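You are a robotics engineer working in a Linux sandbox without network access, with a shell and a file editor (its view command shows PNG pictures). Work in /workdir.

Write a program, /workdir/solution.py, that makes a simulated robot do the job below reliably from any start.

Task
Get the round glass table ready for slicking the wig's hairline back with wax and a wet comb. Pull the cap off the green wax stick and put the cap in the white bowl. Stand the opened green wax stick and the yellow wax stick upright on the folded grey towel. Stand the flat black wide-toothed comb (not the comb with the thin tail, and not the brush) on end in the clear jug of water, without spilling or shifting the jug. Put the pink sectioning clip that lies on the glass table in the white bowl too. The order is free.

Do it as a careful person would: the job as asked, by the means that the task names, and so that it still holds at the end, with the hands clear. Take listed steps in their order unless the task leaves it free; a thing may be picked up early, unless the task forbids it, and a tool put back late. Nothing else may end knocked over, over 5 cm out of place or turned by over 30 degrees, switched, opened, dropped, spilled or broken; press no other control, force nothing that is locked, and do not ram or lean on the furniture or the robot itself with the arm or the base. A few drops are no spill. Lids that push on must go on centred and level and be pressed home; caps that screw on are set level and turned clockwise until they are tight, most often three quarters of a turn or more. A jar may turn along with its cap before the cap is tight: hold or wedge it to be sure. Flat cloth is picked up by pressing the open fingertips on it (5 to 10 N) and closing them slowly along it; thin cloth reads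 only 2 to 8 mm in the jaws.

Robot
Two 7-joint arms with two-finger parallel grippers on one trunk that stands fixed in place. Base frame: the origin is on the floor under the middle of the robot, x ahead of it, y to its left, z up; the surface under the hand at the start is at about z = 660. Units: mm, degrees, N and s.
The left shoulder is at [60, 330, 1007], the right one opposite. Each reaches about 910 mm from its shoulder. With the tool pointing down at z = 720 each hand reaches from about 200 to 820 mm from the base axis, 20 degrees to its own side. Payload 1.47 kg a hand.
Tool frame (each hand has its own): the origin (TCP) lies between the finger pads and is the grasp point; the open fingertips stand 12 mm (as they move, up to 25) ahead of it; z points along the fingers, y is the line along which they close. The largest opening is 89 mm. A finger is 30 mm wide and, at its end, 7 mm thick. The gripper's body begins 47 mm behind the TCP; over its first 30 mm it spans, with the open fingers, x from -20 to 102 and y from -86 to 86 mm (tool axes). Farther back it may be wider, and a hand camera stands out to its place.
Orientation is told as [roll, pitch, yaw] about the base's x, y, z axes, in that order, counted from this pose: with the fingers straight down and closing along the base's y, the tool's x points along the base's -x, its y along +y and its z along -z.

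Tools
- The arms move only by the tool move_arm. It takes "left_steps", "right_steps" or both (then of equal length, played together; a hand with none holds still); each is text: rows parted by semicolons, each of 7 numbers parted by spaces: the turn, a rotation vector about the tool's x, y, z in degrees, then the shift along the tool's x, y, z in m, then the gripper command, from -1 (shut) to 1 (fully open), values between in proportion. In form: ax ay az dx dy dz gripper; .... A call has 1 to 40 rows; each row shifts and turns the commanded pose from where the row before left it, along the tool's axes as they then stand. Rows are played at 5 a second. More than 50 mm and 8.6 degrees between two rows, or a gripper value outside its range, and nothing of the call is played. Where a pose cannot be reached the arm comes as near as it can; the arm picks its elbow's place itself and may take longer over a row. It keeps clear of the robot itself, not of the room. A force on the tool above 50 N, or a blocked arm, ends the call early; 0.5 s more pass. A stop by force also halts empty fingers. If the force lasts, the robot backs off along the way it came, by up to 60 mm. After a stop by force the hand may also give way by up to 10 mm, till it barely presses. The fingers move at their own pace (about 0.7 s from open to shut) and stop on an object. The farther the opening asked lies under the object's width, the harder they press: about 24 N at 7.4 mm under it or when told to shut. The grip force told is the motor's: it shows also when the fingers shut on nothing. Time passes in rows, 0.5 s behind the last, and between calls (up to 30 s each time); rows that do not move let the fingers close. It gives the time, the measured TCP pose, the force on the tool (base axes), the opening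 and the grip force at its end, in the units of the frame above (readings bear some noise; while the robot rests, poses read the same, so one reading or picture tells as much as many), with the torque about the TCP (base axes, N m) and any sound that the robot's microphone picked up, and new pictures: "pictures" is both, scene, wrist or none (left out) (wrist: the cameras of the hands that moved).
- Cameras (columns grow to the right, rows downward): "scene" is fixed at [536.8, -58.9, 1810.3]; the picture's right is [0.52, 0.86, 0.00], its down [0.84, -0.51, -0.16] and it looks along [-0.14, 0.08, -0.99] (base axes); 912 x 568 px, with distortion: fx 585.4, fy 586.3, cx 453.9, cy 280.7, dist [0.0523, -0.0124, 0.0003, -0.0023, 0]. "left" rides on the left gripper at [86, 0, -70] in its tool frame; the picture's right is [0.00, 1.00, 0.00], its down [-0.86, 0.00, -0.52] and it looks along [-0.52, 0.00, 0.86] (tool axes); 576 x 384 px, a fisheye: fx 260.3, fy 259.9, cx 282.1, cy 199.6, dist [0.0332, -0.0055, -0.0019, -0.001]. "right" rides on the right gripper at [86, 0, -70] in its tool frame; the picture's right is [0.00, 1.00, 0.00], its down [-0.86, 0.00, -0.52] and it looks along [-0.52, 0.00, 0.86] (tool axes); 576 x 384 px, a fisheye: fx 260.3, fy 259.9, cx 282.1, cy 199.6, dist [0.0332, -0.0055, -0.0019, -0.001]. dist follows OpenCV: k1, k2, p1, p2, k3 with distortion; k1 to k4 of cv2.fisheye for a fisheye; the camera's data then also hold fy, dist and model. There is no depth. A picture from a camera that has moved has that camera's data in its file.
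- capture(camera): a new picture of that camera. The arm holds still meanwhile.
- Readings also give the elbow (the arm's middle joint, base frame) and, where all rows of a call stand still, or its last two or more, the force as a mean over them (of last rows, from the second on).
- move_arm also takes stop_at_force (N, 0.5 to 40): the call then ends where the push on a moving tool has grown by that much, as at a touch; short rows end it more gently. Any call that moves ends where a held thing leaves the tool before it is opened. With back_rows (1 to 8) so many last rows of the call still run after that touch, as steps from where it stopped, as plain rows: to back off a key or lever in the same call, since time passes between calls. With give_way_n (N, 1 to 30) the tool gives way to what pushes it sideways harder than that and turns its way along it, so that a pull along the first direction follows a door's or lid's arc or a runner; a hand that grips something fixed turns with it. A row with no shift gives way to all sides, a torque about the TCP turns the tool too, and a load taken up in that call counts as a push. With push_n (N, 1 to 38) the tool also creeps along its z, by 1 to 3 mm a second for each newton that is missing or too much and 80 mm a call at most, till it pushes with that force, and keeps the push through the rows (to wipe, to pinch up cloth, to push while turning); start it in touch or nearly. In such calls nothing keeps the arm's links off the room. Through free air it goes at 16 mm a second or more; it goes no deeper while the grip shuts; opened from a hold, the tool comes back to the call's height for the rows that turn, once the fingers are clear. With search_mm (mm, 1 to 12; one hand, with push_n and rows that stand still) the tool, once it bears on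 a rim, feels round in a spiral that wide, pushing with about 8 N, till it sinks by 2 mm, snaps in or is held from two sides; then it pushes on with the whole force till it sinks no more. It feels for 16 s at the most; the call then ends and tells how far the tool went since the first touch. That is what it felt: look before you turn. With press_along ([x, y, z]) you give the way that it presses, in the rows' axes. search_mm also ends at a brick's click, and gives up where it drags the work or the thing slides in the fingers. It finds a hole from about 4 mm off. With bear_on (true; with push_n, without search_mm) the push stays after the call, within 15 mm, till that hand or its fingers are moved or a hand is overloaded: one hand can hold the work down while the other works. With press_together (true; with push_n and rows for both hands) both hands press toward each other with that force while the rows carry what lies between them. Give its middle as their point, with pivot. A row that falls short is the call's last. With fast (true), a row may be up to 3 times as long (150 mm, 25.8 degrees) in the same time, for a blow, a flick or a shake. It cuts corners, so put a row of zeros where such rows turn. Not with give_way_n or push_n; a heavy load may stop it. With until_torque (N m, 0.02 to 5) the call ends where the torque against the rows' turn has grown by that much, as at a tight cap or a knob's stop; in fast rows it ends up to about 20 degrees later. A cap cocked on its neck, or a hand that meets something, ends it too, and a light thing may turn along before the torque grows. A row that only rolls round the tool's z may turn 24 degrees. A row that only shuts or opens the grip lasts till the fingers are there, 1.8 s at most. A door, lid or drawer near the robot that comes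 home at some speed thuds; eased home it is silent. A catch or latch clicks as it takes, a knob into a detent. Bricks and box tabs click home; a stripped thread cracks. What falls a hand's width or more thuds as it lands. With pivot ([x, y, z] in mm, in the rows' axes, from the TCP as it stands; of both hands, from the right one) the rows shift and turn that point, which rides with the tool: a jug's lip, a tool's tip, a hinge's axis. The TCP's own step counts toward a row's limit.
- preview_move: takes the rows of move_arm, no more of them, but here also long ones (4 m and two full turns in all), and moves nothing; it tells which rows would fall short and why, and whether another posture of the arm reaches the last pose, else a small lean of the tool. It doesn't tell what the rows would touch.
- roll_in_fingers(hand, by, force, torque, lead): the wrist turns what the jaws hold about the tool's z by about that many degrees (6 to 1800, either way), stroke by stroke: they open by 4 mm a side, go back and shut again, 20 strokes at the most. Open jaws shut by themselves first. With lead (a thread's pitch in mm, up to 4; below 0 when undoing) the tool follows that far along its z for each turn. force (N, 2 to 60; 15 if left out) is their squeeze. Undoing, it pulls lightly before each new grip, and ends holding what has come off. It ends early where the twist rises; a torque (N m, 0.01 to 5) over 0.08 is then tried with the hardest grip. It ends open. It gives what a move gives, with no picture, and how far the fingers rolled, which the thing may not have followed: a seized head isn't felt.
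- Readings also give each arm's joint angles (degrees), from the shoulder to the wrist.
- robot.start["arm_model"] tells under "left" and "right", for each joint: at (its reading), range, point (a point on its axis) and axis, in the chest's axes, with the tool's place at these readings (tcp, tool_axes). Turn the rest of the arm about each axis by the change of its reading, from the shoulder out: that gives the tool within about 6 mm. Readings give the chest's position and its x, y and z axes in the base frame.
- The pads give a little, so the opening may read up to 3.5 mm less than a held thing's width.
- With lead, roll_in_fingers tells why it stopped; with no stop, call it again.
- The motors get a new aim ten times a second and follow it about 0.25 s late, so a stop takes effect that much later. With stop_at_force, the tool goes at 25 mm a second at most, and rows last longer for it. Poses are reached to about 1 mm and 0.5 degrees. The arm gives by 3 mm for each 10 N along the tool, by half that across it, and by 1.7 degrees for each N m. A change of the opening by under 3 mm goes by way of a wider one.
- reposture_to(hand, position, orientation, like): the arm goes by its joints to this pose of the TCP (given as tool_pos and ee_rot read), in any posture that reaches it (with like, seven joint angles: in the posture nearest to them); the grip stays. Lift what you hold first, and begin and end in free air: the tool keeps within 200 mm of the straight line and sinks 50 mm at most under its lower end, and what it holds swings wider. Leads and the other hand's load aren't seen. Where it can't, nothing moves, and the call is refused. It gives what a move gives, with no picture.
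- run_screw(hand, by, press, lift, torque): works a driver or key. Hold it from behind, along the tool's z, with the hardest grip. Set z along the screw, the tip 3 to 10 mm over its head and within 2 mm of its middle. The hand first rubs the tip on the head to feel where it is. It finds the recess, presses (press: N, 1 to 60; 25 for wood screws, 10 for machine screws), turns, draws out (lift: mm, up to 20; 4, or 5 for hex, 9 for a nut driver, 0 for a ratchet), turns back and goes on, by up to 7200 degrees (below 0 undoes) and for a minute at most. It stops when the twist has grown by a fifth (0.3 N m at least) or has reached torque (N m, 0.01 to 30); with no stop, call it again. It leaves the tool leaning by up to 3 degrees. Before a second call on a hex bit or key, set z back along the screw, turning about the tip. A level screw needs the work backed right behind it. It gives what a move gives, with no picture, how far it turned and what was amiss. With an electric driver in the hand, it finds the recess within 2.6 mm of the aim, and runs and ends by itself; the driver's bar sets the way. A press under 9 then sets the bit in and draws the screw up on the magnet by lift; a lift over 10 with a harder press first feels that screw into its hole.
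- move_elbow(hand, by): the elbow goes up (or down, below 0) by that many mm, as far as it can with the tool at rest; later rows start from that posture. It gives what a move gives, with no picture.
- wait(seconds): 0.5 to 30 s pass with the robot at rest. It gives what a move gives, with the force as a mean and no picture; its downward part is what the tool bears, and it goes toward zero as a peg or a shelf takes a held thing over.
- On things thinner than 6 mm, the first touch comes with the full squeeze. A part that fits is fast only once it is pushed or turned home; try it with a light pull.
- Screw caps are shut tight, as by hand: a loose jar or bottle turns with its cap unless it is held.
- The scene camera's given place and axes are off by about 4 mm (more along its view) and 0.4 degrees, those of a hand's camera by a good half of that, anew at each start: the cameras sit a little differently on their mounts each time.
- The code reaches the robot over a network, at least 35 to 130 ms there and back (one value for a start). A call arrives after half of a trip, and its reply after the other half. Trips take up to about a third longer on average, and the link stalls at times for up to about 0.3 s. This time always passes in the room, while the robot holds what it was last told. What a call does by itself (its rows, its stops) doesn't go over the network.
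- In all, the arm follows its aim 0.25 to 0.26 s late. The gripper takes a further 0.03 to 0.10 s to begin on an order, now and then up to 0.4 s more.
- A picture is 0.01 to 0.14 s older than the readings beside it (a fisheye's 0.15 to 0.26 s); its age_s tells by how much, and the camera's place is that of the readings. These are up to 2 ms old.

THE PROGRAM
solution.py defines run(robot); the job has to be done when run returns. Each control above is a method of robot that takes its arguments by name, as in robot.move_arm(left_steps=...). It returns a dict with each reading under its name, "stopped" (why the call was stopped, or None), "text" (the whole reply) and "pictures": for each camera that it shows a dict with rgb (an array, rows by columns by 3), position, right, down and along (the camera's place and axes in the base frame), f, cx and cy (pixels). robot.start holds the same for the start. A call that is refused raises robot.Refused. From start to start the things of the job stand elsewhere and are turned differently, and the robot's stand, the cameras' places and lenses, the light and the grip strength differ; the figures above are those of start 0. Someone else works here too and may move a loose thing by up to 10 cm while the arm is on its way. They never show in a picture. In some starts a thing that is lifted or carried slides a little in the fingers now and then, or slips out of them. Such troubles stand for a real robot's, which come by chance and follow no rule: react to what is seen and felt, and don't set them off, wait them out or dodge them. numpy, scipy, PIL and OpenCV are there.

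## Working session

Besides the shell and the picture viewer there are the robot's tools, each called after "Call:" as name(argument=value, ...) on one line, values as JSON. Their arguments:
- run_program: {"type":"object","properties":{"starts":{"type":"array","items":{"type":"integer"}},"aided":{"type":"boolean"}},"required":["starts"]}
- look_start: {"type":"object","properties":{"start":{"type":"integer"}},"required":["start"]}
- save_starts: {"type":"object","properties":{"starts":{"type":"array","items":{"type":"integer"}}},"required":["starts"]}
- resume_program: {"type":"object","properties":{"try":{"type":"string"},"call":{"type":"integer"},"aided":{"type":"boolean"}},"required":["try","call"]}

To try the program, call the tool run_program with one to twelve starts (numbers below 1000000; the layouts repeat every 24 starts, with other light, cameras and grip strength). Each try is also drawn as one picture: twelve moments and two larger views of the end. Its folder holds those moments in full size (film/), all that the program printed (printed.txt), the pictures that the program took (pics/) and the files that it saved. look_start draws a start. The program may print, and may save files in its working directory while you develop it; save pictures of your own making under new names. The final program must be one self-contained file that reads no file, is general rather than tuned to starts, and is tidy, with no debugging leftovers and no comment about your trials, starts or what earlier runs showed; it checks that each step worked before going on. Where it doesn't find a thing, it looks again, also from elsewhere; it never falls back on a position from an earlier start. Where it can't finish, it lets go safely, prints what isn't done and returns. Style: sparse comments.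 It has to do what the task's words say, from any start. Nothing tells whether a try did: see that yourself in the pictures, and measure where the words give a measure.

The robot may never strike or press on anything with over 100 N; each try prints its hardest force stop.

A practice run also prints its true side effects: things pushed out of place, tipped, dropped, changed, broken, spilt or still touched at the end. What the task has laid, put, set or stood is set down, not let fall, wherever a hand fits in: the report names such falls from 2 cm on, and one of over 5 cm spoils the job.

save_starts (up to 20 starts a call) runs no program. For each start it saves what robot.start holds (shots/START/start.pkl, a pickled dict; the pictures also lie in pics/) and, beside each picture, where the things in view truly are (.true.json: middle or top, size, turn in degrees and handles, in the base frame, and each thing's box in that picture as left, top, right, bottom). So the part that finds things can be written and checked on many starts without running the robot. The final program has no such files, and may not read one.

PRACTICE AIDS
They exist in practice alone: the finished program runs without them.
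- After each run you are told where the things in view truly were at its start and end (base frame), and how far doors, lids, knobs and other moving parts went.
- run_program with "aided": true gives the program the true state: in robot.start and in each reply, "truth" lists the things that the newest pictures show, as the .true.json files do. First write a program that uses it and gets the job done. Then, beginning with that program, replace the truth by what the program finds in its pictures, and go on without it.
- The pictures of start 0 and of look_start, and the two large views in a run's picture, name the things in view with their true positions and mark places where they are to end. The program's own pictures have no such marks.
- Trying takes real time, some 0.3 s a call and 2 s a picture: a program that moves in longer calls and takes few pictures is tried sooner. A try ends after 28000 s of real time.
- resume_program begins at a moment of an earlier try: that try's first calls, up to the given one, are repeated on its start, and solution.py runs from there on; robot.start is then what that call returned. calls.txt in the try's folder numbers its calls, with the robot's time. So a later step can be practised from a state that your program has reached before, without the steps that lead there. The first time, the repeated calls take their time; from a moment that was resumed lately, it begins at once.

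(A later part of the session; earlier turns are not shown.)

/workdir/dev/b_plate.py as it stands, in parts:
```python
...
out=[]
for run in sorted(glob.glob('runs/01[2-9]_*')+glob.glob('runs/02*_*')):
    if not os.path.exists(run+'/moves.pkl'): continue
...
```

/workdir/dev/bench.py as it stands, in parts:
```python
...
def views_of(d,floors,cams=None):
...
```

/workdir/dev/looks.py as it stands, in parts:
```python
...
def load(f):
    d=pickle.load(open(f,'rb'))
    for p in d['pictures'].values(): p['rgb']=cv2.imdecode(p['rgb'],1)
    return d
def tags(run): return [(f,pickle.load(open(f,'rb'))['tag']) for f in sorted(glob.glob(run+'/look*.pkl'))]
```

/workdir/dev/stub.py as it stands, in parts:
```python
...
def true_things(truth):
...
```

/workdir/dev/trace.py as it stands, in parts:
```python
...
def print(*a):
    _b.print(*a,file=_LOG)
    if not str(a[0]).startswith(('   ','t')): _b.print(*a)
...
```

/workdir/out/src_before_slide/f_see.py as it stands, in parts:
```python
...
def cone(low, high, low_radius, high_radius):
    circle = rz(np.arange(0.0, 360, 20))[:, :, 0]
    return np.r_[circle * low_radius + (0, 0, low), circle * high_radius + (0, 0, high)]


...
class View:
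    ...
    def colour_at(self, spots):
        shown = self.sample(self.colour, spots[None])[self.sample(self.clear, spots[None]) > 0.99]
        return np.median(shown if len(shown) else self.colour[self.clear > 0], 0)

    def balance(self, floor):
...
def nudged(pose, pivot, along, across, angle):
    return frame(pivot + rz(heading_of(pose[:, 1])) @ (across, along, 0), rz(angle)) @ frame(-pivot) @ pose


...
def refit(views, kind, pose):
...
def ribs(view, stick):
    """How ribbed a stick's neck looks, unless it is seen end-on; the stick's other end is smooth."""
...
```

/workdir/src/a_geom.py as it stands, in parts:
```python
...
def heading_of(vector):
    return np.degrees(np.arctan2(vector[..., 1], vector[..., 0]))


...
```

View /workdir/runs/029_start149/film.png

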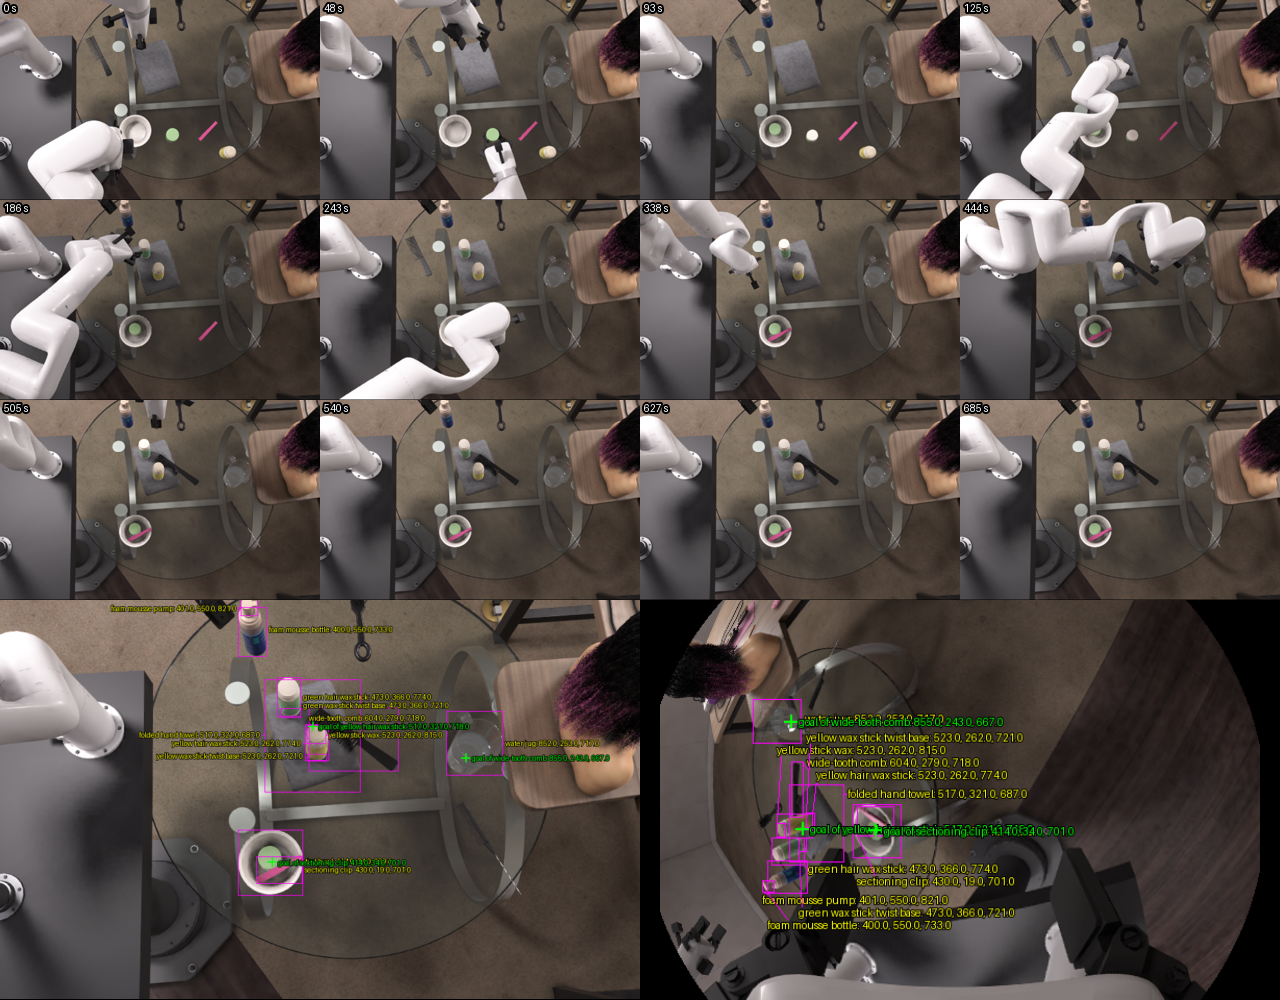

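View /workdir/runs/029_start151/film.png

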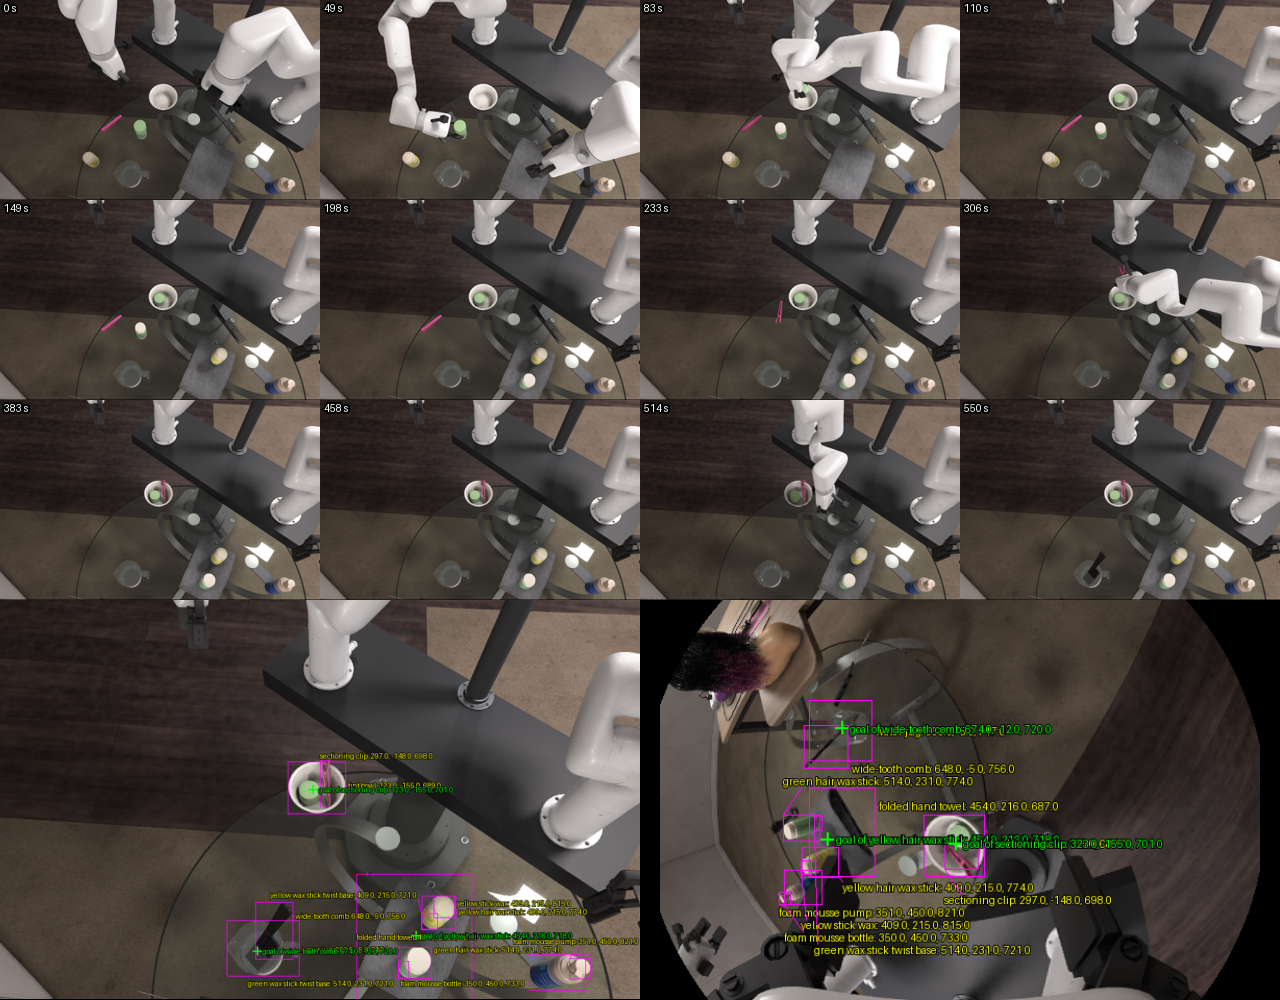

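```bash
cd /workdir; sed -n 116,146p runs/029_start151/log.txt | cut -c1-200; ls runs/029_start151 | head -80 | tr '\n' ' '; cat dev/bench.py | head -60; cat dev/show2.py
```

```text
t269 STEP clip left cost 0.4 bowl
   look24 left clip - t283 cpu71 shift [ 8. -2.  0.]
      clip: clip q0.58 s0.93 v0.2 e5.9 -> kept ERR 5
   look25 left clip - t286 cpu71 shift [ 8. -2.  0.]
      clip: clip q0.59 s0.94 v0.2 e5.4 -> at [ 417. -193.  660.] ERR 10
   look26 left clip - t288 cpu71 shift [ 8. -2.  0.]
      clip: clip q0.65 s0.90 v0.3 e5.0 -> at [ 405. -199.  660.] ERR 24
   t292 l [ 427. -188.  684.] gap 42.1 touch 
   look27 left bowl clip t306 cpu72 shift [ 8. -2.  0.]
      bowl: bowl q0.73 s0.70 v0.6 e7.9 -> kept ERR 7
   t314 l [ 299. -140.  719.] gap 13.6 touch 
   look28 survey t326 cpu73 shift [ 8. -2.  0.]
      towel: towel q0.75 s0.65 v1.0 e8.0 -> kept ERR 9
      bowl: bowl q0.66 s0.58 v0.5 e9.9 -> kept ERR 23
      jug: jug q0.91 s1.00 v2.5 e5.9 -> kept ERR 6
      bottle: bottle q0.69 s0.87 v1.0 e7.0 -> kept ERR 8
      yellow: yellow q0.81 s0.83 v1.4 e6.6 -> kept ERR 7
      green: green q0.84 s0.83 v1.7 e6.5 -> kept ERR 6
      cap: cap q0.94 s0.90 v2.0 e6.2 -> at [ 341. -168.  670.]
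      clip: clip q0.71 s0.75 v0.9 e7.9 -> at [ 291. -150.  701.] ERR 6
      comb: comb q0.78 s1.00 v2.8 e5.3 -> kept ERR 7
t326 STEP comb right cost 9.8 slide66
   look29 right comb - t349 cpu89 shift [ 8. -2.  0.]
      comb: comb q0.82 s1.00 v1.5 e3.7 -> at [223. 166. 663.] ERR 1
   look30 right comb - t352 cpu90 shift [ 8. -2.  0.]
      comb: comb q0.81 s1.00 v1.5 e3.0 -> at [223. 165. 663.] ERR 2
   look31 right comb - t354 cpu90 shift [ 8. -2.  0.]
      comb: comb q0.37 s0.88 v0.2 e3.8 -> LOST
Looking again: the comb is not where it was.
   look32 survey t362 cpu90 shift [ 8. -2.  0.]
      towel: towel q0.75 s0.66 v1.0 e7.9 -> kept ERR 9
calls.txt film film.png log.txt look00.pkl look01.pkl look02.pkl look03.pkl look04.pkl look05.pkl look06.pkl look07.pkl look08.pkl look09.pkl look10.pkl look11.pkl look12.pkl look13.pkl look14.pkl look15.pkl look16.pkl look17.pkl look18.pkl look19.pkl look20.pkl look21.pkl look22.pkl look23.pkl look24.pkl look25.pkl look26.pkl look27.pkl look28.pkl look29.pkl look30.pkl look31.pkl look32.pkl look33.pkl look34.pkl look35.pkl look36.pkl look37.pkl look38.pkl look39.pkl look40.pkl look41.pkl look42.pkl look43.pkl look44.pkl look45.pkl look46.pkl look47.pkl look48.pkl look49.pkl look50.pkl look51.pkl moves.pkl pics printed.txt solution.py import sys,time,collections;sys.path.insert(0,'dev')
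from looks import *;from mont import mont
import os
exec(''.join(open(f).read()+'\n' for f in ['src/a_geom.py','src/b_arm.py','src/d_body.py','src/e_plan.py','src/f_see.py','src/f_comb.py','src/f_eyes.py','src/g_job.py'] if os.path.exists(f)))
_src=open('dev/stub.py').read();exec(_src[:_src.index('_COUNT')])
_st=pickle.load(open('shots/0/start.pkl','rb'))
class _R: start=_st
BODY=Body(_R)
RUNS=sorted(glob.glob('runs/00[89]_*')+glob.glob('runs/010_*'))
COMB_PARTS=[(0,0,box((-105,8),(-19,21),[0])),(0,0,np.array([(8,-18,0),(8,-2,0),(105,-22,0),(105,3,0)]))]
def views_of(d,floors,cams=None):
    BODY.reading=d;out=[]
    for cam,p in d['pictures'].items():
        if cams and cam not in cams: continue
        v=View(p);v.hide_plate()
        for h in HANDS:
            if h==cam:
                for hull in finger_hulls(BODY.gap(h)): v.hide_hull(carried(BODY.pose(h),hull))
            else: v.hide_balls(BODY.balls(h))
        if cam not in floors: floors[cam]=v.colour_at(box(range(250, 850, 10), range(-400, 400, 10), [TABLE]))
        v.balance(floors[cam]);v.name=cam;out.append(v)
    return out
def paint(v,poses=()):
    im=(255*(v.camera['rgb'][...,::-1]/255.)**.7).astype(np.uint8).copy();im[v.clear==0]//=2;im[v.clear==0,2]+=60
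    for kind,pose in poses:
        if pose is None: continue
        for part in (LOOKS[kind].parts if kind in LOOKS else COMB_PARTS): cv2.polylines(im,[(cv2.convexHull(v.project(carried(pose,part[2])))*16).astype(np.int32)],True,(0,255,255),1,cv2.LINE_AA,4)
    return im
def classes(v):
    col=dict(water=(255,160,60),grey=(150,150,150),white=(255,255,255),green=(0,255,0),yellow=(0,255,255),pink=(255,0,255),blue=(255,0,0));im=np.zeros(v.clear.shape+(3,),np.float32)
    for k,c in col.items(): s=v.shares[k][...,None];im=im*(1-s)+s*np.array(c)
    return (im*(.4+.6*v.clear[...,None])).astype(np.uint8)
exec(open('dev/bench.py').read())
# usage: RUN/NN/kind ... : every view of that look, cropped round the thing; truth in red, fit in yellow
ims=[]
for a in sys.argv[1:]:
    run,l,kind=a.split('/');run='runs/'+run;fl={};K={}
    for f,t in tags(run):
        K.update(true_things(pickle.load(open(f,'rb'))['truth'].values()))
        if not fl: views_of(load(f),fl)
        if 'look'+l in f: break
    d=load(f);vs=views_of(d,fl);n='green' if kind=='capped' else kind;c=t.split()[-1]
    for v in vs:
        if c in K and c!='comb':
            for p in LOOKS[c].parts: v.hide_hull(carried(K[c],p[2]))
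        parts=LOOKS[kind].parts if kind!='comb' else COMB_PARTS
        s=refit([v],kind,K[n]) if kind!='comb' else refit_comb([v],K[n]);c0=v.project(K[n][None,:3,3]+(0,0,40))[0];h=int(min(130/v.pixel_size(K[n][:3,3]),190))
        if s.pose is None: continue
        im=paint(v,[(kind,s.pose)]);cl=classes(v) if kind!='jug' else cv2.cvtColor(np.clip(v.layers@np.float32([1.4,7,0,0])*50+128,0,255).astype(np.uint8),cv2.COLOR_GRAY2BGR)
        for p in parts: cv2.polylines(cl,[(cv2.convexHull(v.project(carried(K[n],p[2])))*16).astype(np.int32)],True,(0,0,255),1,cv2.LINE_AA,4)
        o=[cv2.resize(cv2.getRectSubPix(i,(2*h,2*h),tuple(map(float,c0))),(280,280),interpolation=cv2.INTER_CUBIC) for i in (im,cl)]
        cv2.putText(o[0],'%s %s %s q%.2f s%.2f'%(a[9:],v.name[0],(s.pose-K[n])[:2,3].round(),s.quality,s.seen),(2,14),0,.42,(0,255,255),1,cv2.LINE_AA);ims+=o
cv2.imwrite('out/m.png',mont(ims,4,1))
```

```bash
cd /workdir; python dev/show2.py 029_start151/23/clip 029_start151/24/clip 029_start151/25/clip 029_start151/26/clip 2>&1 | tail -3; cat src/f_eyes.py
```

```text
# ---------------------------------------------------------------- keeping track of things

THINGS = ("towel", "bowl", "jug", "bottle", "yellow", "green", "cap", "clip", "comb")
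LOOKOUTS = ((380, 190), (380, -190), (640, 170), (640, -170))
ANYWHERE = ((300, 0), 720)
DECOYS = {"jug": ("towel", "bowl", "bottle", "yellow", "green"), "cap": ("green",)}
PLAIN = {"comb": 0.5, "jug": 0.55}


def capped(things):
    return ({"cap", "green"} <= set(things)
            and np.linalg.norm(things["cap"][:3, 3] - carried(things["green"], [(0, 0, CAP_SEAT)])[0]) < 20)


def is_open(stick, things):
    return stick != "green" or not capped(things)


def displacement(name, before, after):
    """The motion of a thing between two sightings, leaving out turns that make no difference to it."""
    axis = 0 if name in ("clip", "comb", "towel") else 2
    angle = 0 if abs(before[2, axis]) > 0.9 else wrap(heading_of(after[:, axis]) - heading_of(before[:, axis]))
    if name in ("clip", "towel", "cap"):
        angle = wrap(2 * angle) / 2
    a, b = middle(name, before), middle(name, after)
    tipped = abs(abs(before[2, axis]) - abs(after[2, axis])) > 0.3
    return frame(b) @ frame(axes=rz(angle)) @ frame(-a), np.inf if tipped else np.linalg.norm(b - a) + abs(angle)


class Eyes:
    def __init__(self, body):
        self.body, self.things, self.errors = body, {}, {}
        self.floors, self.scene_shift = {}, np.zeros(3)
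        self.empty_jug_views, self.sought = None, set()

    def view(self, camera, load=None, shaded=None):
        """A picture with the robot and its load blanked out, brightened as needed for a spot in the hand's shadow."""
        body = self.body
        view = View(body.robot.capture(camera=camera)["pictures"][camera], self.scene_shift * (camera == "scene"))
        view.hide_plate()
        for hand in HANDS:
            if hand == camera:
                for hull in finger_hulls(body.gap(hand)):
                    view.hide_hull(carried(body.pose(hand), hull))
            else:
                view.hide_balls(body.balls(hand))
        if load:
            for _, _, corners in COMB_PARTS if load[0] == "comb" else LOOKS[load[0]].parts:
                view.hide_hull(carried(load[1], corners))
        if camera not in self.floors:
            self.floors[camera] = view.colour_at(box(range(250, 850, 10), range(-400, 400, 10), [TABLE]))
        floor = self.floors[camera].copy()
        if shaded is not None:
            floor[0] = np.clip(view.colour_at(shaded + cone(0, 0, 55, 75))[0], floor[0] - 0.7, floor[0])
        view.balance(floor)
        return view

    def expect(self, name, pose, error=20):
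        if name == "green" and capped(self.things):
            self.expect("cap", None if pose is None else pose @ frame((0, 0, CAP_SEAT)))
        if pose is None:
            self.things.pop(name, None)
        else:
            self.things[name], self.errors[name] = pose, error
            self.sought.discard(name)

    def sight(self, views, name, zone=None):
        """Refits a thing where it was, or looks for it in a zone; also gives the look that it matched."""
        things = self.things
        for view, other in product(views, things.keys() & DECOYS.get(name, ())):
            corners = np.concatenate([part[2] for part in LOOKS[other].parts])
            view.explain(LOOKS[name].parts[0][0], carried(things[other], corners))
        if name == "comb":
            return search_comb(views, things, zone) if zone else refit_comb(views, things[name]), name
        return max(((search(views, kind, things, zone) if zone else refit(views, kind, things[name]), kind)
                    for kind in (("capped", "green") if name == "green" else (name,))), key=lambda pair: pair[0].score)

    def update(self, views, name, zone=None):
        plain = PLAIN.get(name, 0.4)
        seen, kind = self.sight(views, name) if name in self.things else (NO_SIGHTING, name)
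        gone = seen.quality < plain - 0.12 and seen.seen > 0.6
        if zone and seen.quality < plain + 0.08:
            found = self.sight(views, name, zone)
            if found[0].seen > 0.6 and found[0].score > seen.score + (0.2 if gone else 0.6):
                seen, kind = found
        if seen.quality < plain:
            if gone:
                self.expect(name, None)
            return
        if (name not in self.things or seen.error < self.errors[name]
                or displacement(name, self.things[name], seen.pose)[1] > 3 * seen.error):
            self.expect(name, seen.pose, seen.error)
        if kind == "capped":
            self.expect("cap", self.things["green"] @ frame((0, 0, CAP_SEAT)))
        elif kind == "green" and capped(self.things):
            self.expect("cap", None)

    def comb_stands(self):
        return "comb" in self.things and abs(self.things["comb"][2, 0]) > 0.7

    def update_all(self, views, names, zone):
        for name in names:
            if not (name == "cap" and capped(self.things) or name == "comb" and self.comb_stands()):
                self.update(views, name, zone)

    def align_scene(self, scene, *hands):
        """Corrects the scene camera's place by what the hands' cameras, which are truer, see too."""
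        names, offsets = ("towel", "bowl", "yellow", "green", "clip"), []
        self.update_all([scene, *hands], names, ANYWHERE)
        for name in set(names) & set(self.things):
            far, near = (self.sight(views, name)[0] for views in ([scene], hands))
            if min(far.quality, near.quality, far.seen, near.seen) > 0.5:
                offsets.append(middle(name, near.pose) - middle(name, far.pose))
            self.errors[name] = np.inf
        self.scene_shift = np.median(offsets, 0) * (1, 1, 0) if offsets else np.zeros(3)
        scene.position += self.scene_shift

    def visit(self, spot, names):
        """Looks down on a spot with whichever hand gets there best, and parks that hand again."""
        body, options = self.body, []
        for hand, heading in product(HANDS, range(-90, 91, 30)):
            pose = frame((*spot, HOVER), pointing(heading, 31))
            options += [(cost, hand, q) for cost, q in
                        good_postures(body.arms[hand], body.room(self.things, hand), pose, OPEN)]
        if options:
            _, hand, posture = min(options, key=lambda option: option[0])
            body.swing(hand, posture, self.things)
            view = self.view(hand)
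            self.update_all([view], names, (view.position[:2], 320))
            body.swing(hand, HOME, self.things)

    def survey(self):
        """Finds everything with the arms parked, and goes looking for what does not show from there."""
        views = [self.view(camera) for camera in ("scene", *HANDS)]
        if not self.errors:
            self.align_scene(*views)
        self.update_all(views, THINGS, ANYWHERE)
        if self.comb_stands() and "jug" in self.things and new_in_jug(views, self.empty_jug_views, self.things["jug"]) < 0.5:
            self.expect("comb", None)
            self.update(views, "comb", ANYWHERE)
        for spot in LOOKOUTS:
            if missing := [name for name in THINGS if name not in self.things and name not in self.sought]:
                self.visit(spot, missing)
        self.sought = set(THINGS) - set(self.things)
        if "comb" in self.things and not self.comb_stands():
            self.empty_jug_views = views

    def look(self, hand, name, carrying=None):
        """Checks one thing with a hand's camera; with a load in the way, with all cameras."""
        things = self.things
        if carrying:
            if name in things:
                views = [self.view(camera, carrying) for camera in ("scene", *HANDS)]
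                self.update(views, name, (things[name][:2, 3], 140))
            return
        view = self.view(hand, shaded=middle(name, things[name]))
        self.update([view], name)
        if name in STICKS and name in things and not upright(things[name]) and is_open(name, things):
            other_way = things[name] @ frame((0, 0, 101), np.diag([1, -1, -1]))
            if ribs(view, other_way) > 1.3 * ribs(view, things[name]):
                self.expect(name, other_way)
```

```bash
cd /workdir; cat src/f_see.py
```

```text
# ---------------------------------------------------------------- pictures

def ramp(value, zero, one):
    return np.clip((value - zero) / (one - zero), 0, 1)


def cone(low, high, low_radius, high_radius):
    circle = rz(np.arange(0.0, 360, 20))[:, :, 0]
    return np.r_[circle * low_radius + (0, 0, low), circle * high_radius + (0, 0, high)]


def box(xs, ys, zs):
    return np.array(list(product(xs, ys, zs)), float)


def finger_hulls(gap):
    tip, y = fingertip(gap), gap / 2
    pad = box((-14, 14), (y - 0.5, y + 10), (tip, tip - 42))
    link = np.r_[box((-14, 14), (y - 2, y + 19), [tip - 37]), box((-14, 14), (0.5 * y, 0.76 * y + 32), [tip - 72])]
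    return [pad, link, pad * (1, -1, 1), link * (1, -1, 1)]


class View:
    """A picture as lightness, blueness and greenness, counted from those of the floor under the glass."""

    def __init__(self, picture, shift=0):
        self.camera, self.position = picture, np.add(picture["position"], shift)
        self.axes = np.array([picture[axis] for axis in ("right", "down", "along")])
        red, green, blue = cv2.split(np.log(cv2.GaussianBlur(picture["rgb"].astype(np.float32), (0, 0), 0.6) + 6))
        self.colour = cv2.merge([(red + green + blue) / 3, blue - red, green - (red + blue) / 2])
        self.clear = np.ones(red.shape, np.float32)
        if picture["model"] == "fisheye":
            rows, columns = np.indices(red.shape)
            right, down = (columns - picture["cx"]) / picture["f"], (rows - picture["cy"]) / picture["f"]
            self.clear[(np.hypot(right, down) > 1.06) | (down > 0.61)] = 0
        self.shares, self.maps = {}, {}

    def project(self, points):
        x, y, z = np.moveaxis((points - self.position) @ self.axes.T, -1, 0)
        camera, k = self.camera, self.camera["dist"]
        if camera["model"] == "fisheye":
            radius = np.hypot(x, y) + 1e-9
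            angle = np.minimum(np.arctan2(radius, z), 1.6)
            square = angle ** 2
            scale = angle * (1 + square * (k[0] + square * (k[1] + square * (k[2] + square * k[3])))) / radius
            u, v = x * scale, y * scale
        else:
            x, y = x / np.maximum(z, 1), y / np.maximum(z, 1)
            square = np.minimum(x * x + y * y, 2)
            scale = 1 + square * (k[0] + square * (k[1] + square * k[4]))
            u = x * scale + 2 * k[2] * x * y + k[3] * (square + 2 * x * x)
            v = y * scale + 2 * k[3] * x * y + k[2] * (square + 2 * y * y)
        return np.stack([u * camera["f"] + camera["cx"], v * camera["fy"] + camera["cy"]], -1).astype(np.float32)

    def pixel_size(self, point):
        return np.linalg.norm(point - self.position) / self.camera["f"]

    def error(self, point):
        """How far off a place on the table may be, as told from this picture."""
        slant = np.linalg.norm(point - self.position) / max(self.position[2] - point[2], 1)
        return 1.2 * self.pixel_size(point) * slant + (2 if self.camera["model"] == "fisheye" else 4)

    def sample(self, image, points):
        return cv2.remap(image, self.project(points), None, cv2.INTER_LINEAR)

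    def hide_hull(self, points):
        cv2.fillConvexPoly(self.clear, cv2.convexHull(self.project(points)).round().astype(np.int32), 0)

    def hide_plate(self):
        for y in np.linspace(-1, 1, 17)[1:] * PLATE_HALF[1]:
            self.hide_hull(box((0, PLATE_HALF[0]), (y - PLATE_HALF[1] / 8, y), (PLATE_TOP - 22, PLATE_TOP)))

    def hide_balls(self, balls):
        for ball, centre in zip(balls, self.project(balls[:, :3])):
            radius = ball[3] / self.pixel_size(ball[:3])
            cv2.circle(self.clear, centre.round().astype(int).tolist(), int(1.1 * radius + 3), 0, -1)

    def colour_at(self, spots):
        shown = self.sample(self.colour, spots[None])[self.sample(self.clear, spots[None]) > 0.99]
        return np.median(shown if len(shown) else self.colour[self.clear > 0], 0)

    def balance(self, floor):
        self.colour -= floor
        self.layers, self.unexplained = np.dstack([self.colour * np.float32([1, 2, 3]), self.clear]), self.clear.copy()
        light, blue, green = cv2.split(cv2.GaussianBlur(self.colour, (0, 0), 0.7))
        lit, neutral = ramp(light, -1.3, -0.9), ramp(np.abs(green + 0.02), 0.07, 0.045)
        vivid, cool = lit * ramp(green, 0.07, 0.15), ramp(blue, 0.165, 0.195) * ramp(light, 0.95, 0.8)
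        matt = neutral * ramp(light, -0.7, -0.35) * ramp(light, 0.9, 0.65)
        self.shares = {
            "green": vivid * ramp(blue, -0.2, -0.1) * ramp(blue, 0.55, 0.4),
            "yellow": vivid * ramp(blue, -0.15, -0.3),
            "pink": lit * ramp(green, -0.18, -0.36) * ramp(blue, 0.3, 0.15),
            "blue": ramp(light, -1.7, -1.3) * ramp(blue, 0.4, 0.65),
            "white": neutral * (1 - cool) * ramp(light, 0.2, 0.55),
            "grey": matt * ramp(blue, 0.12, 0.17) * ramp(green, -0.004, -0.022),
            "water": matt * ramp(blue, 0.06, 0.14)}

    def evidence(self, colour):
        """From -1 to 1 for each pixel: does it show that colour? Zero where something may hide it."""
        if colour not in self.maps:
            hiding = np.max([self.shares[other] for other in HIDDEN_BY[colour]], 0)
            hiding = cv2.dilate(hiding, np.ones((3, 3)))
            share = self.shares[colour]
            self.maps[colour] = self.clear * (share - (1 - share) * (1 - hiding))
        return self.maps[colour]

    def explain(self, colour, points):
        """Takes a known thing's outline out of the evidence for a colour that it could be mistaken for."""
        hull = cv2.convexHull(self.project(points)).round().astype(np.int32)
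        for image in (self.evidence(colour), self.unexplained):
            cv2.fillConvexPoly(image, hull, 0)
            cv2.polylines(image, [hull], True, 0, int(min(16 / self.pixel_size(points[0]), 30)) + 1)


HIDDEN_BY = {"green": ("yellow", "pink", "white"), "yellow": ("green", "pink", "white"), "blue": ("green", "white"),
             "pink": ("green", "yellow", "white"), "white": ("pink", "green", "water"),
             "grey": ("green", "yellow", "pink", "white"), "water": ("green", "yellow")}


# ---------------------------------------------------------------- finding things by their outlines

LABEL, TWIST_BASE = cone(15, 86, 23, 23), cone(0, 15, 23, 23)
# Convex parts as (colour, weight, corners), and attitudes as (axes, height of the middle, headings to try).
Look = namedtuple("Look", "parts middle attitudes")
STICK_ATTITUDES = ((UPRIGHT, 52, (0,)), (LYING, 23, range(0, 360, 20)))
LOOKS = {
    "towel": Look([("grey", 1, np.r_[box((-112, -40, 40, 112), (-80, 0, 80), [53]), box((-116, 0, 116), (-84, 84), [20])])],
                  30, [(UPRIGHT, 30, range(0, 180, 15))]),
    "bowl": Look([("white", 1, cone(8, 56, 44, 65))], 35, [(UPRIGHT, 35, (0,))]),
    "jug": Look([("water", 1, cone(0, 59, 39, 42))], 30, [(UPRIGHT, 30, (0,))]),
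    "bottle": Look([("blue", 1, cone(4, 90, 24, 24)), ("white", 0, cone(90, 110, 24, 23)),
                    ("white", 0.3, cone(110, 140, 23, 20))], 48, [(UPRIGHT, 48, (0,))]),
    "yellow": Look([("yellow", 1, LABEL), ("white", 0.6, TWIST_BASE), ("white", 0.6, cone(86, 110, 22.5, 19))],
                   52, STICK_ATTITUDES),
    "green": Look([("green", 1, LABEL), ("white", 0.6, TWIST_BASE), ("white", 0.6, cone(86, 105, 22.5, 21))],
                  52, STICK_ATTITUDES),
    "capped": Look([("green", 1, LABEL), ("white", 0.6, TWIST_BASE), ("green", 1, cone(88, 123, 24.5, 24.5))],
                   52, STICK_ATTITUDES),
    "cap": Look([("green", 1, cone(0, 34, 24.5, 24.5))], 17, [(UPRIGHT, 17, (0,)), (LYING, 24.5, range(0, 180, 30))]),
    "clip": Look([("pink", 1, box((-55, 0, 55), (-6, 6), (0, 13)))], 7, [(UPRIGHT, 7, range(0, 180, 12))]),
}
GRID_STEP = 6
GRID = np.stack(np.meshgrid(np.arange(120.0, 960, GRID_STEP), np.arange(-760.0, 760, GRID_STEP), indexing="ij"), -1)
Sighting = namedtuple("Sighting", "pose score quality seen error")
NO_SIGHTING = Sighting(None, -np.inf, 0, 0, np.inf)


def match_water(view, hull):
    """Water has no colour of its own, but all round its outline it is bluer than what lies behind it."""
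    loop = np.r_[hull, hull[:1]][:, 0]
    run = np.r_[0, np.cumsum(np.linalg.norm(np.diff(loop, axis=0), axis=1))]
    outline = np.stack([np.interp(np.arange(96) * run[-1] / 96, run, values) for values in loop.T], -1)
    rings = outline.mean(0) + (outline - outline.mean(0)) * np.linspace(0.8, 1.2, 6)[:, None, None]
    colour, clear = (cv2.remap(image, rings.astype(np.float32), None, cv2.INTER_LINEAR).reshape(2, 3, 24, 4, -1)
                     for image in (view.colour, view.unexplained))
    inside, outside = colour.mean((1, 3))
    clear, area = clear.min((0, 1, 3, 4)), cv2.contourArea(hull) + 1
    pro = (clear * np.tanh((inside - outside) @ (1.4, 14, 0))).mean()
    return area * np.array([pro, clear.mean() - pro, 0, 1, 1])


def match(view, parts, pose):
    """Sums a picture's evidence as (for, against, colour spilling over the outline, area, area round the outline)."""
    corners = [carried(pose, part[2]) for part in parts]
    hulls = [cv2.convexHull(view.project(points)) for points in corners]
    if parts[0][0] == "water":
        return match_water(view, hulls[0])
    margin = int(np.clip(7 / view.pixel_size(pose[:3, 3]), 3, 16))
    every = np.concatenate(hulls)[:, 0]
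    low, high = every.min(0).astype(int) - margin - 1, every.max(0).astype(int) + margin + 2
    first, last = np.maximum(low, 0), np.minimum(high, view.clear.shape[::-1])
    if (last <= first).any() or (high - low).max() > 600:
        return 0, 0, 0, 1, 1
    free, masks, sums = np.ones((high - low)[::-1], np.float32), {}, 0
    near_first = np.argsort([np.linalg.norm(points.mean(0) - view.position) for points in corners]).tolist()
    for rim, i in product((False, True), near_first):
        drawn, outline = np.zeros(free.shape, np.uint8), ((hulls[i] - low) * 16).astype(np.int32)
        if rim:
            cv2.polylines(drawn, [outline], True, 255, 2 * margin, shift=4)
        else:
            cv2.fillConvexPoly(drawn, outline, 255, cv2.LINE_AA, 4)
        masks[rim, i] = free * drawn / 255
        free -= masks[rim, i]
    window = np.s_[first[1] - low[1]:last[1] - low[1], first[0] - low[0]:last[0] - low[0]]
    for i, (colour, weight, _) in enumerate(parts):
        values = view.evidence(colour)[first[1]:last[1], first[0]:last[0]]
        pro, inside, outside = np.maximum(values, 0), masks[False, i], masks[True, i]
        sums += weight * np.array([np.vdot(inside[window], pro), np.vdot(inside[window], pro - values),
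                                   np.vdot(outside[window], pro), inside.sum() + 1, outside.sum() + 1])
    return sums


def climb(score, start, steps, rounds=4):
    """Pattern search for the best score."""
    best, top = np.array(start, float), score(start)
    moves = np.r_[np.diag(steps), -np.diag(steps)]
    for move_set in (moves[moves.any(1)] / 2 ** k for k in range(rounds)):
        for _ in range(12):
            before = top
            for move in move_set:
                if (value := score(best + move)) > top:
                    best, top = best + move, value
            if top == before:
                break
    return best


def nudged(pose, pivot, along, across, angle):
    return frame(pivot + rz(heading_of(pose[:, 1])) @ (across, along, 0), rz(angle)) @ frame(-pivot) @ pose


def sighting(views, parts, pose):
    """Lets each picture vote on a pose, by as much of the thing as it can show."""
    pro, contra, spill, area, rim = np.array([match(view, parts, pose) for view in views]).T
    shown, support = (pro + contra) / area, pro / area * (1 - spill / rim)
    error = min([view.error(pose[:3, 3]) for view in views] + np.interp(support, (0, 0.35, 0.85), (25, 4, 0)))
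    return Sighting(pose, (2 * support - shown).sum(), support.sum() / (shown.sum() + 0.05), shown.max(), error)


def refit(views, kind, pose):
    look = LOOKS[kind]
    pivot, round_thing = carried(pose, [(0, 0, look.middle)])[0], kind not in ("towel", "clip") and upright(pose)
    pro, contra, _, area, _ = np.array([match(view, look.parts, pose) for view in views]).T
    shown = (pro + contra) / area
    useful = shown > 0.35 * shown.max()
    if not useful.any():
        return NO_SIGHTING
    views, weights = list(compress(views, useful)), (shown / np.sqrt(area))[useful]

    def score(change):
        return weights @ [match(view, look.parts, nudged(pose, pivot, *change)) for view in views] @ (1, -1, -1, 0, 0)

    best = climb(score, (0, 0, 0), (12, 12, 0 if round_thing else 10), 5)
    fitted, unmoved = (sighting(views, look.parts, one) for one in (nudged(pose, pivot, *best), pose))
    convincing = fitted.quality > 0.25 and fitted.score - unmoved.score > (np.hypot(*best[:2]) - 8) / 60
    return fitted if convincing else unmoved


def ribs(view, stick):
    """How ribbed a stick's neck looks, unless it is seen end-on; the stick's other end is smooth."""
    eye = (view.position - carried(stick, [(0, 0, 50)])[0]) @ stick[:3, :3]
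    ring = 20.5 * rz(heading_of(eye) + np.arange(-65, 66, 5))[:, :, 0]
    neck = view.sample(view.layers, carried(stick, ring + box([0], [0], np.arange(87, 101))[:, None]))
    if neck[..., 3].mean() < 0.9 or abs(eye[2]) > 0.75 * np.hypot(*eye[:2]):
        return np.nan
    return np.median(np.abs(neck[2:, :, 0] - neck[:-2, :, 0]))


def best_of(sightings):
    return max(sightings, key=lambda seen: seen.score, default=NO_SIGHTING)


def peaks(strength, count, distance):
    strength, found = strength.copy(), []
    for _ in range(count):
        row, column = np.unravel_index(strength.argmax(), strength.shape)
        if strength[row, column] > 0:
            found.append((row, column))
            cv2.circle(strength, (int(column), int(row)), distance, 0, -1)
    return found


def within(points, zone):
    return np.linalg.norm(points - zone[0], axis=-1) < zone[1]


def search(views, kind, things, zone):
    """Tries a thing in each attitude where its colour gathers; gives the best sighting."""
    look, guesses = LOOKS[kind], []
    size = max(np.ptp(look.parts[0][2][:, 1]), 30) / GRID_STEP
    loose = kind not in ("towel", "bowl", "jug", "bottle")
    for level, (axes, height, headings) in product((TABLE, TOWEL_TOP)[:1 + loose], look.attitudes):
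        plane = np.dstack([GRID, np.full(GRID.shape[:2], level + height)])
        colour = sum(np.maximum(view.sample(view.evidence(look.parts[0][0]), plane), 0) for view in views)
        strength = ndimage.gaussian_filter(colour, size / 3.5) - 0.8 * ndimage.gaussian_filter(colour, size)
        for spot in peaks(strength * within(GRID, zone) - 0.02, 4, int(size)):
            centre = plane[spot]
            in_bowl = "bowl" in things and np.linalg.norm(centre[:2] - things["bowl"][:2, 3]) < 52
            if loose and level_under(centre[:2], things) != level or in_bowl and kind not in ("bowl", "cap", "clip"):
                continue
            rest, lift, turns = (LEANING, 30, range(0, 360, 15)) if in_bowl and kind == "clip" else (axes, 0, headings)
            centre = centre + (0, 0, lift + 4 * (in_bowl and kind == "cap"))
            poses = [frame(centre, rz(heading) @ rest) @ frame((0, 0, -look.middle)) for heading in turns]
            guesses.append(best_of(sighting(views, look.parts, pose) for pose in poses))
    guesses.sort(key=lambda seen: -seen.score)
    return best_of(refit(views, kind, guess.pose) for guess in guesses[:4])
```

View /workdir/out/m.png

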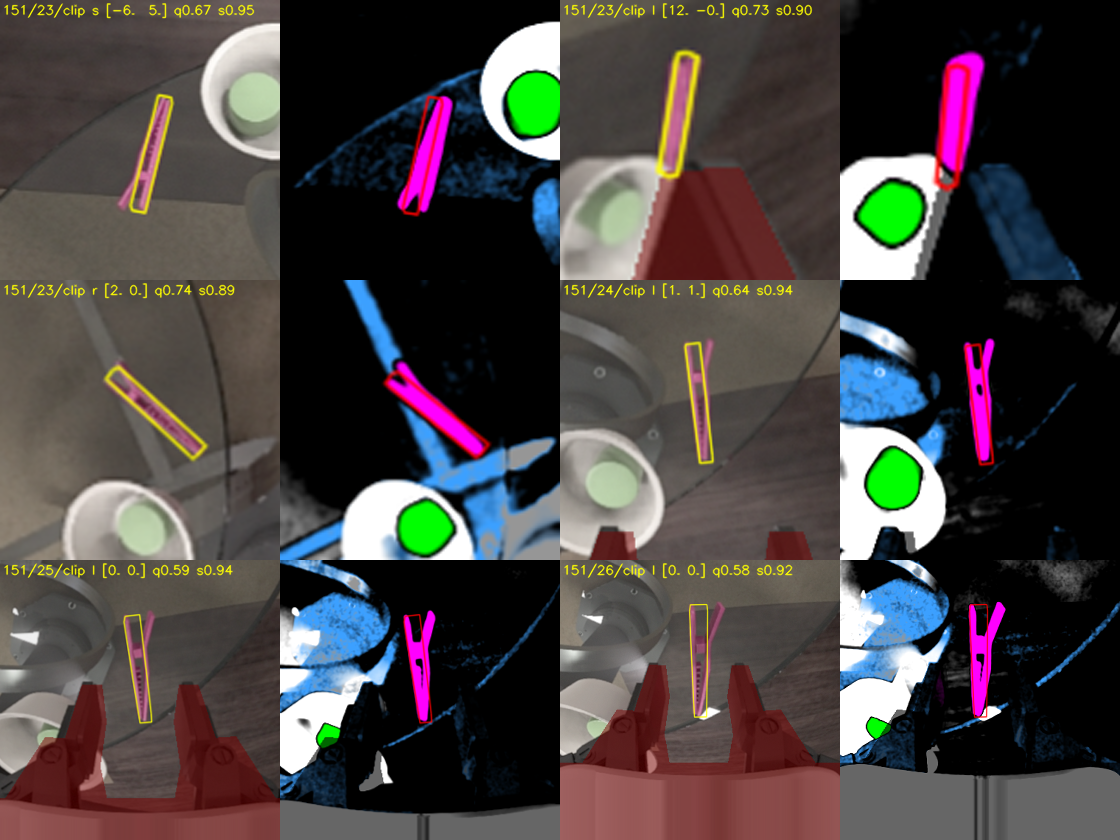

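```bash
cd /workdir; cat dev/looks.py; cat dev/truth.py; cat dev/trace_eyes.py; ls runs | sed 's/_start.*//' | uniq -c | tr '\n' ' '; du -sh runs
```

```text
import pickle,glob,cv2,numpy as np
def load(f):
    d=pickle.load(open(f,'rb'))
    for p in d['pictures'].values(): p['rgb']=cv2.imdecode(p['rgb'],1)
    return d
def tags(run): return [(f,pickle.load(open(f,'rb'))['tag']) for f in sorted(glob.glob(run+'/look*.pkl'))]
# ---------------------------------------------------------------- DEV: truth stub and recorder
import pickle as _pk
_N={'green':'green hair wax stick','yellow':'yellow hair wax stick','bowl':'tint bowl','towel':'folded hand towel','comb':'wide-tooth comb','jug':'water jug','clip':'sectioning clip','cap':'wax stick cap','bottle':'foam mousse bottle'}
def true_things(truth):
    T={t['name']:t for t in truth};out={}
    for n,full in _N.items():
        t=T.get(full)
        if t is None: continue
        c=np.array(t['centre'],float);y=t.get('yaw',0);tilt=t.get('tilt',0);lo=t['foot_top_z'][0]
        if n in('green','yellow'):
            b=T.get(n+' wax stick twist base')
            if tilt<20: out[n]=frame((c[0],c[1],c[2]-58),rz(y))
            elif b:
                ax=np.array(b['axis']);ax/=np.linalg.norm(ax);x=np.cross([0,0,1.],ax);x/=np.linalg.norm(x)
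                out[n]=frame(c-58*ax,np.c_[x,np.cross(ax,x),ax])
        elif n=='cap':
            if tilt<45 or tilt>135: out[n]=frame(c-(0,0,17),rz(y))
            else:
                R=rz(y)@ry(90); out[n]=frame(c-17*R[:,2],R)
        elif n=='jug': out[n]=frame((*(c-10*rz(y)[:,0])[:2],660),rz(y))
        elif n=='comb':
            if t['foot_top_z'][1]-lo>120: out[n]=frame(c,ry(-90))
            else: out[n]=frame(c,rz(y+180)@np.diag([1.,-1,-1]) if tilt<90 else rz(y+180))
        elif n=='clip': out[n]=frame((c[0],c[1],lo),rz(y))
        else: out[n]=frame((c[0],c[1],660),rz(y))
    return out
_COUNT=[0]
def record(body,replies,tag):
    d={k:v for k,v in body.reading.items() if k not in('pictures','text','truth')};d['tag']=tag;d['pictures']={};d['truth']={}
    for r in replies:
        for c,p in r['pictures'].items():
            p=dict(p);p['rgb']=cv2.imencode('.png',p['rgb'])[1];d['pictures'][c]=p
        d['truth'].update({t['name']:t for t in r.get('truth',[])})
    _pk.dump(d,open('look%02d.pkl'%_COUNT[0],'wb'));_COUNT[0]+=1
    return list(d['truth'].values())
# ---------------------------------------------------------------- DEV: tracing the eyes
def _trace_eyes():
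    import time
    init,sight,update,look,survey,visit=Eyes.__init__,Eyes.sight,Eyes.update,Eyes.look,Eyes.survey,Eyes.visit
    S={'replies':[],'tag':'','truth':{},'last':None}
    class Spy:
        def __init__(s,r): s.r=r
        def __getattr__(s,k): return getattr(s.r,k)
        def reposture_to(s,**k):
            try: return s.r.reposture_to(**k)
            except s.r.Refused as e: print('   refused',k['hand'],np.round(k['position']),np.round(k['like']),str(e)[:150]);raise
        def capture(s,camera):
            r=s.r.capture(camera=camera);S['replies'].append(r);return r
    def init2(s,body): body.robot=Spy(body.robot);init(s,body)
    def flush(s):
        if S['replies']:
            S['truth']=true_things(record(s.body,S['replies'],S['tag']));S['replies']=[]
            print('   look%02d %s t%.0f cpu%.0f shift %s'%(_COUNT[0]-1,S['tag'],s.body.reading['time'],time.process_time(),s.scene_shift.round()))
    def sight2(s,views,name,anywhere=None):
        flush(s);out=sight(s,views,name,anywhere);S['last']=(S['last'] or '')+' %s%s q%.2f s%.2f v%.1f e%.1f'%('ANY ' if anywhere else '',out[1],out[0].quality,out[0].seen,out[0].score,out[0].error);return out
    def update2(s,views,name,anywhere=None):
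        flush(s);S['last']=None;old=s.things.get(name);update(s,views,name,anywhere);new=s.things.get(name);t=S['truth'].get(name)
        msg='LOST' if new is None else 'kept' if new is old else 'at %s'%new[:3,3].round()
        if new is not None and t is not None: msg+=' ERR %.0f'%np.hypot(*(new[:2,3]-t[:2,3]))
        print('      %s:%s -> %s'%(name,S['last'],msg))
    def tagged(f,tag):
        def g(s,*a,**k):
            S['tag']=tag(*a,**k);return f(s,*a,**k)
        return g
    Eyes.__init__,Eyes.sight,Eyes.update=init2,sight2,update2
    Eyes.look=tagged(look,lambda hand,name,carrying=None:'%s %s %s'%(hand,name,carrying[0] if carrying else '-'))
    Eyes.survey=tagged(survey,lambda:'survey');Eyes.visit=tagged(visit,lambda *a:'tour')
    nij=new_in_jug
    def nij2(*a):
        v=nij(*a);print('      new in jug %.2f'%v);return v
    globals()['new_in_jug']=nij2
_trace_eyes()
      1 003       1 004       1 005       1 006       1 007       1 008       8 009       8 010       2 011       6 012       4 013       4 014       5 015      12 016       1 017       6 018       8 019       3 020       4 021       1 022       3 023       1 024      12 025       2 026       3 027       8 028       6 029 5.7G	runs
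```

```bash
cd /workdir; cat > dev/b_clip.py <<'E'
exec(open('dev/bench.py').read())
import inspect
src=open('src/f_see.py').read()
body=src[src.index('def refit('):src.index('def ribs(')]
variants={}
for w in (1,0.6,0.35,0.15):
    g=dict(globals());exec(body.replace('(1, -1, -1, 0, 0)','(1, -%s, -1, 0, 0)'%w),g);variants[w]=g['refit']
res=collections.defaultdict(list);rng=np.random.default_rng(0)
for run in sorted(glob.glob('runs/01[2-9]_*')+glob.glob('runs/02[0-9]_*')):
    T=tags(run);fl={};first=True
    for f,t in T:
        if t.split()[1:]!=['clip','-']: continue
        d=load(f);K=true_things(d['truth'].values())
        if 'clip' not in K or K['clip'][2,3]>665: continue
        if first: views_of(load(T[0][0]),fl);first=False
        v=views_of(d,fl)[0];P=K['clip']
        fl0=fl[v.name].copy();v.colour+=fl0;fl0[0]=np.clip(v.colour_at(P[:3,3]+cone(0,0,55,75))[0],fl0[0]-.7,fl0[0]);v.maps={};v.balance(fl0)
        tr=[x for x in d['truth'].values() if x['name']=='sectioning clip'][0]
        for k in range(2):
            st=nudged(P,P[:3,3],*rng.normal(size=3)*(5,5,2))
            for w,fn in variants.items():
                s=fn([v],'clip',st);e=(np.linalg.inv(P)@s.pose);res[w].append((e[0,3],e[1,3],heading_of(e[:,0]),tr.get('tilt',0),s.quality,f))
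for w,r in res.items():
    a=np.array([x[:5] for x in r]);side=np.abs(a[:,3]-90)<35
    for nm,m in (('flat',~side),('side',side)):
        print(w,nm,m.sum(),'along p50/90/max',np.percentile(np.abs(a[m,0]),[50,90,99,100]).round(1),'across',np.percentile(np.abs(a[m,1]),[50,90,100]).round(1),'turn',np.percentile(np.abs(a[m,2]),[50,90,100]).round(1),'qmin %.2f'%a[m,4].min())
    print([(x[5][5:],round(x[0])) for x in r if abs(x[0])>8][:8])
E
time python dev/b_clip.py
```

```text
1 flat 668 along p50/90/max [ 1.5  4.1 18.5 34.8] across [ 1.4  3.  21.8] turn [ 0.3  0.9 10.6] qmin 0.08
1 side 72 along p50/90/max [ 2.5 15.4 31.4 31.5] across [1.3 3.1 4.4] turn [1.5 8.1 8.9] qmin 0.28
[('013_start56/look26.pkl', 10), ('013_start56/look26.pkl', -24), ('013_start57/look26.pkl', -12), ('013_start58/look16.pkl', 35), ('015_start63/look20.pkl', -8), ('015_start63/look21.pkl', 27), ('015_start64/look23.pkl', -16), ('016_start68/look17.pkl', 11)]
0.6 flat 668 along p50/90/max [ 1.5  3.9 13.8 37.8] across [ 1.4  3.2 14.4] turn [0.4 1.  4.3] qmin 0.02
0.6 side 72 along p50/90/max [ 2.4 10.6 32.7 37.7] across [1.1 3.2 4.5] turn [1.4 8.2 9.1] qmin 0.28
[('012_start49/look18.pkl', 12), ('013_start56/look26.pkl', -14), ('013_start56/look26.pkl', -24), ('014_start60/look25.pkl', 38), ('015_start63/look20.pkl', -8), ('015_start63/look21.pkl', 26), ('015_start64/look23.pkl', -16), ('016_start68/look17.pkl', 11)]
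0.35 flat 668 along p50/90/max [ 1.6  4.1 11.8 25.3] across [ 1.5  3.3 14.4] turn [0.3 1.  5.8] qmin 0.02
0.35 side 72 along p50/90/max [ 2.4  7.5 26.8 30.7] across [1.  3.2 4.5] turn [1.3 8.5 9.8] qmin 0.44
[('012_start49/look18.pkl', 12), ('012_start50/look17.pkl', -10), ('012_start52/look23.pkl', 25), ('013_start56/look26.pkl', -14), ('013_start56/look26.pkl', -24), ('015_start63/look20.pkl', -8), ('016_start68/look17.pkl', 11), ('016_start78/look17.pkl', 14)]
0.15 flat 668 along p50/90/max [ 1.6  4.7 12.8 26.9] across [ 1.5  3.4 14.4] turn [0.3 1.  5.6] qmin 0.02
0.15 side 72 along p50/90/max [ 2.   4.5 25.2 25.4] across [1.  3.1 4.5] turn [1.3 8.6 9.8] qmin 0.50
[('012_start49/look18.pkl', 12), ('012_start50/look16.pkl', 21), ('012_start50/look17.pkl', -10), ('012_start52/look23.pkl', 25), ('013_start56/look26.pkl', -26), ('013_start56/look26.pkl', -27), ('016_start68/look18.pkl', -10), ('016_start78/look17.pkl', 14)]
real	4m5.409s
user	3m54.114s
sys	0m4.869s
```

```bash
cd /workdir; python dev/show2.py 013_start56/26/clip 013_start58/16/clip 015_start63/21/clip 015_start64/23/clip 016_start68/17/clip 012_start52/23/clip 014_start60/25/clip 012_start50/16/clip 2>&1 | tail -3
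```

```text
(no output)
```

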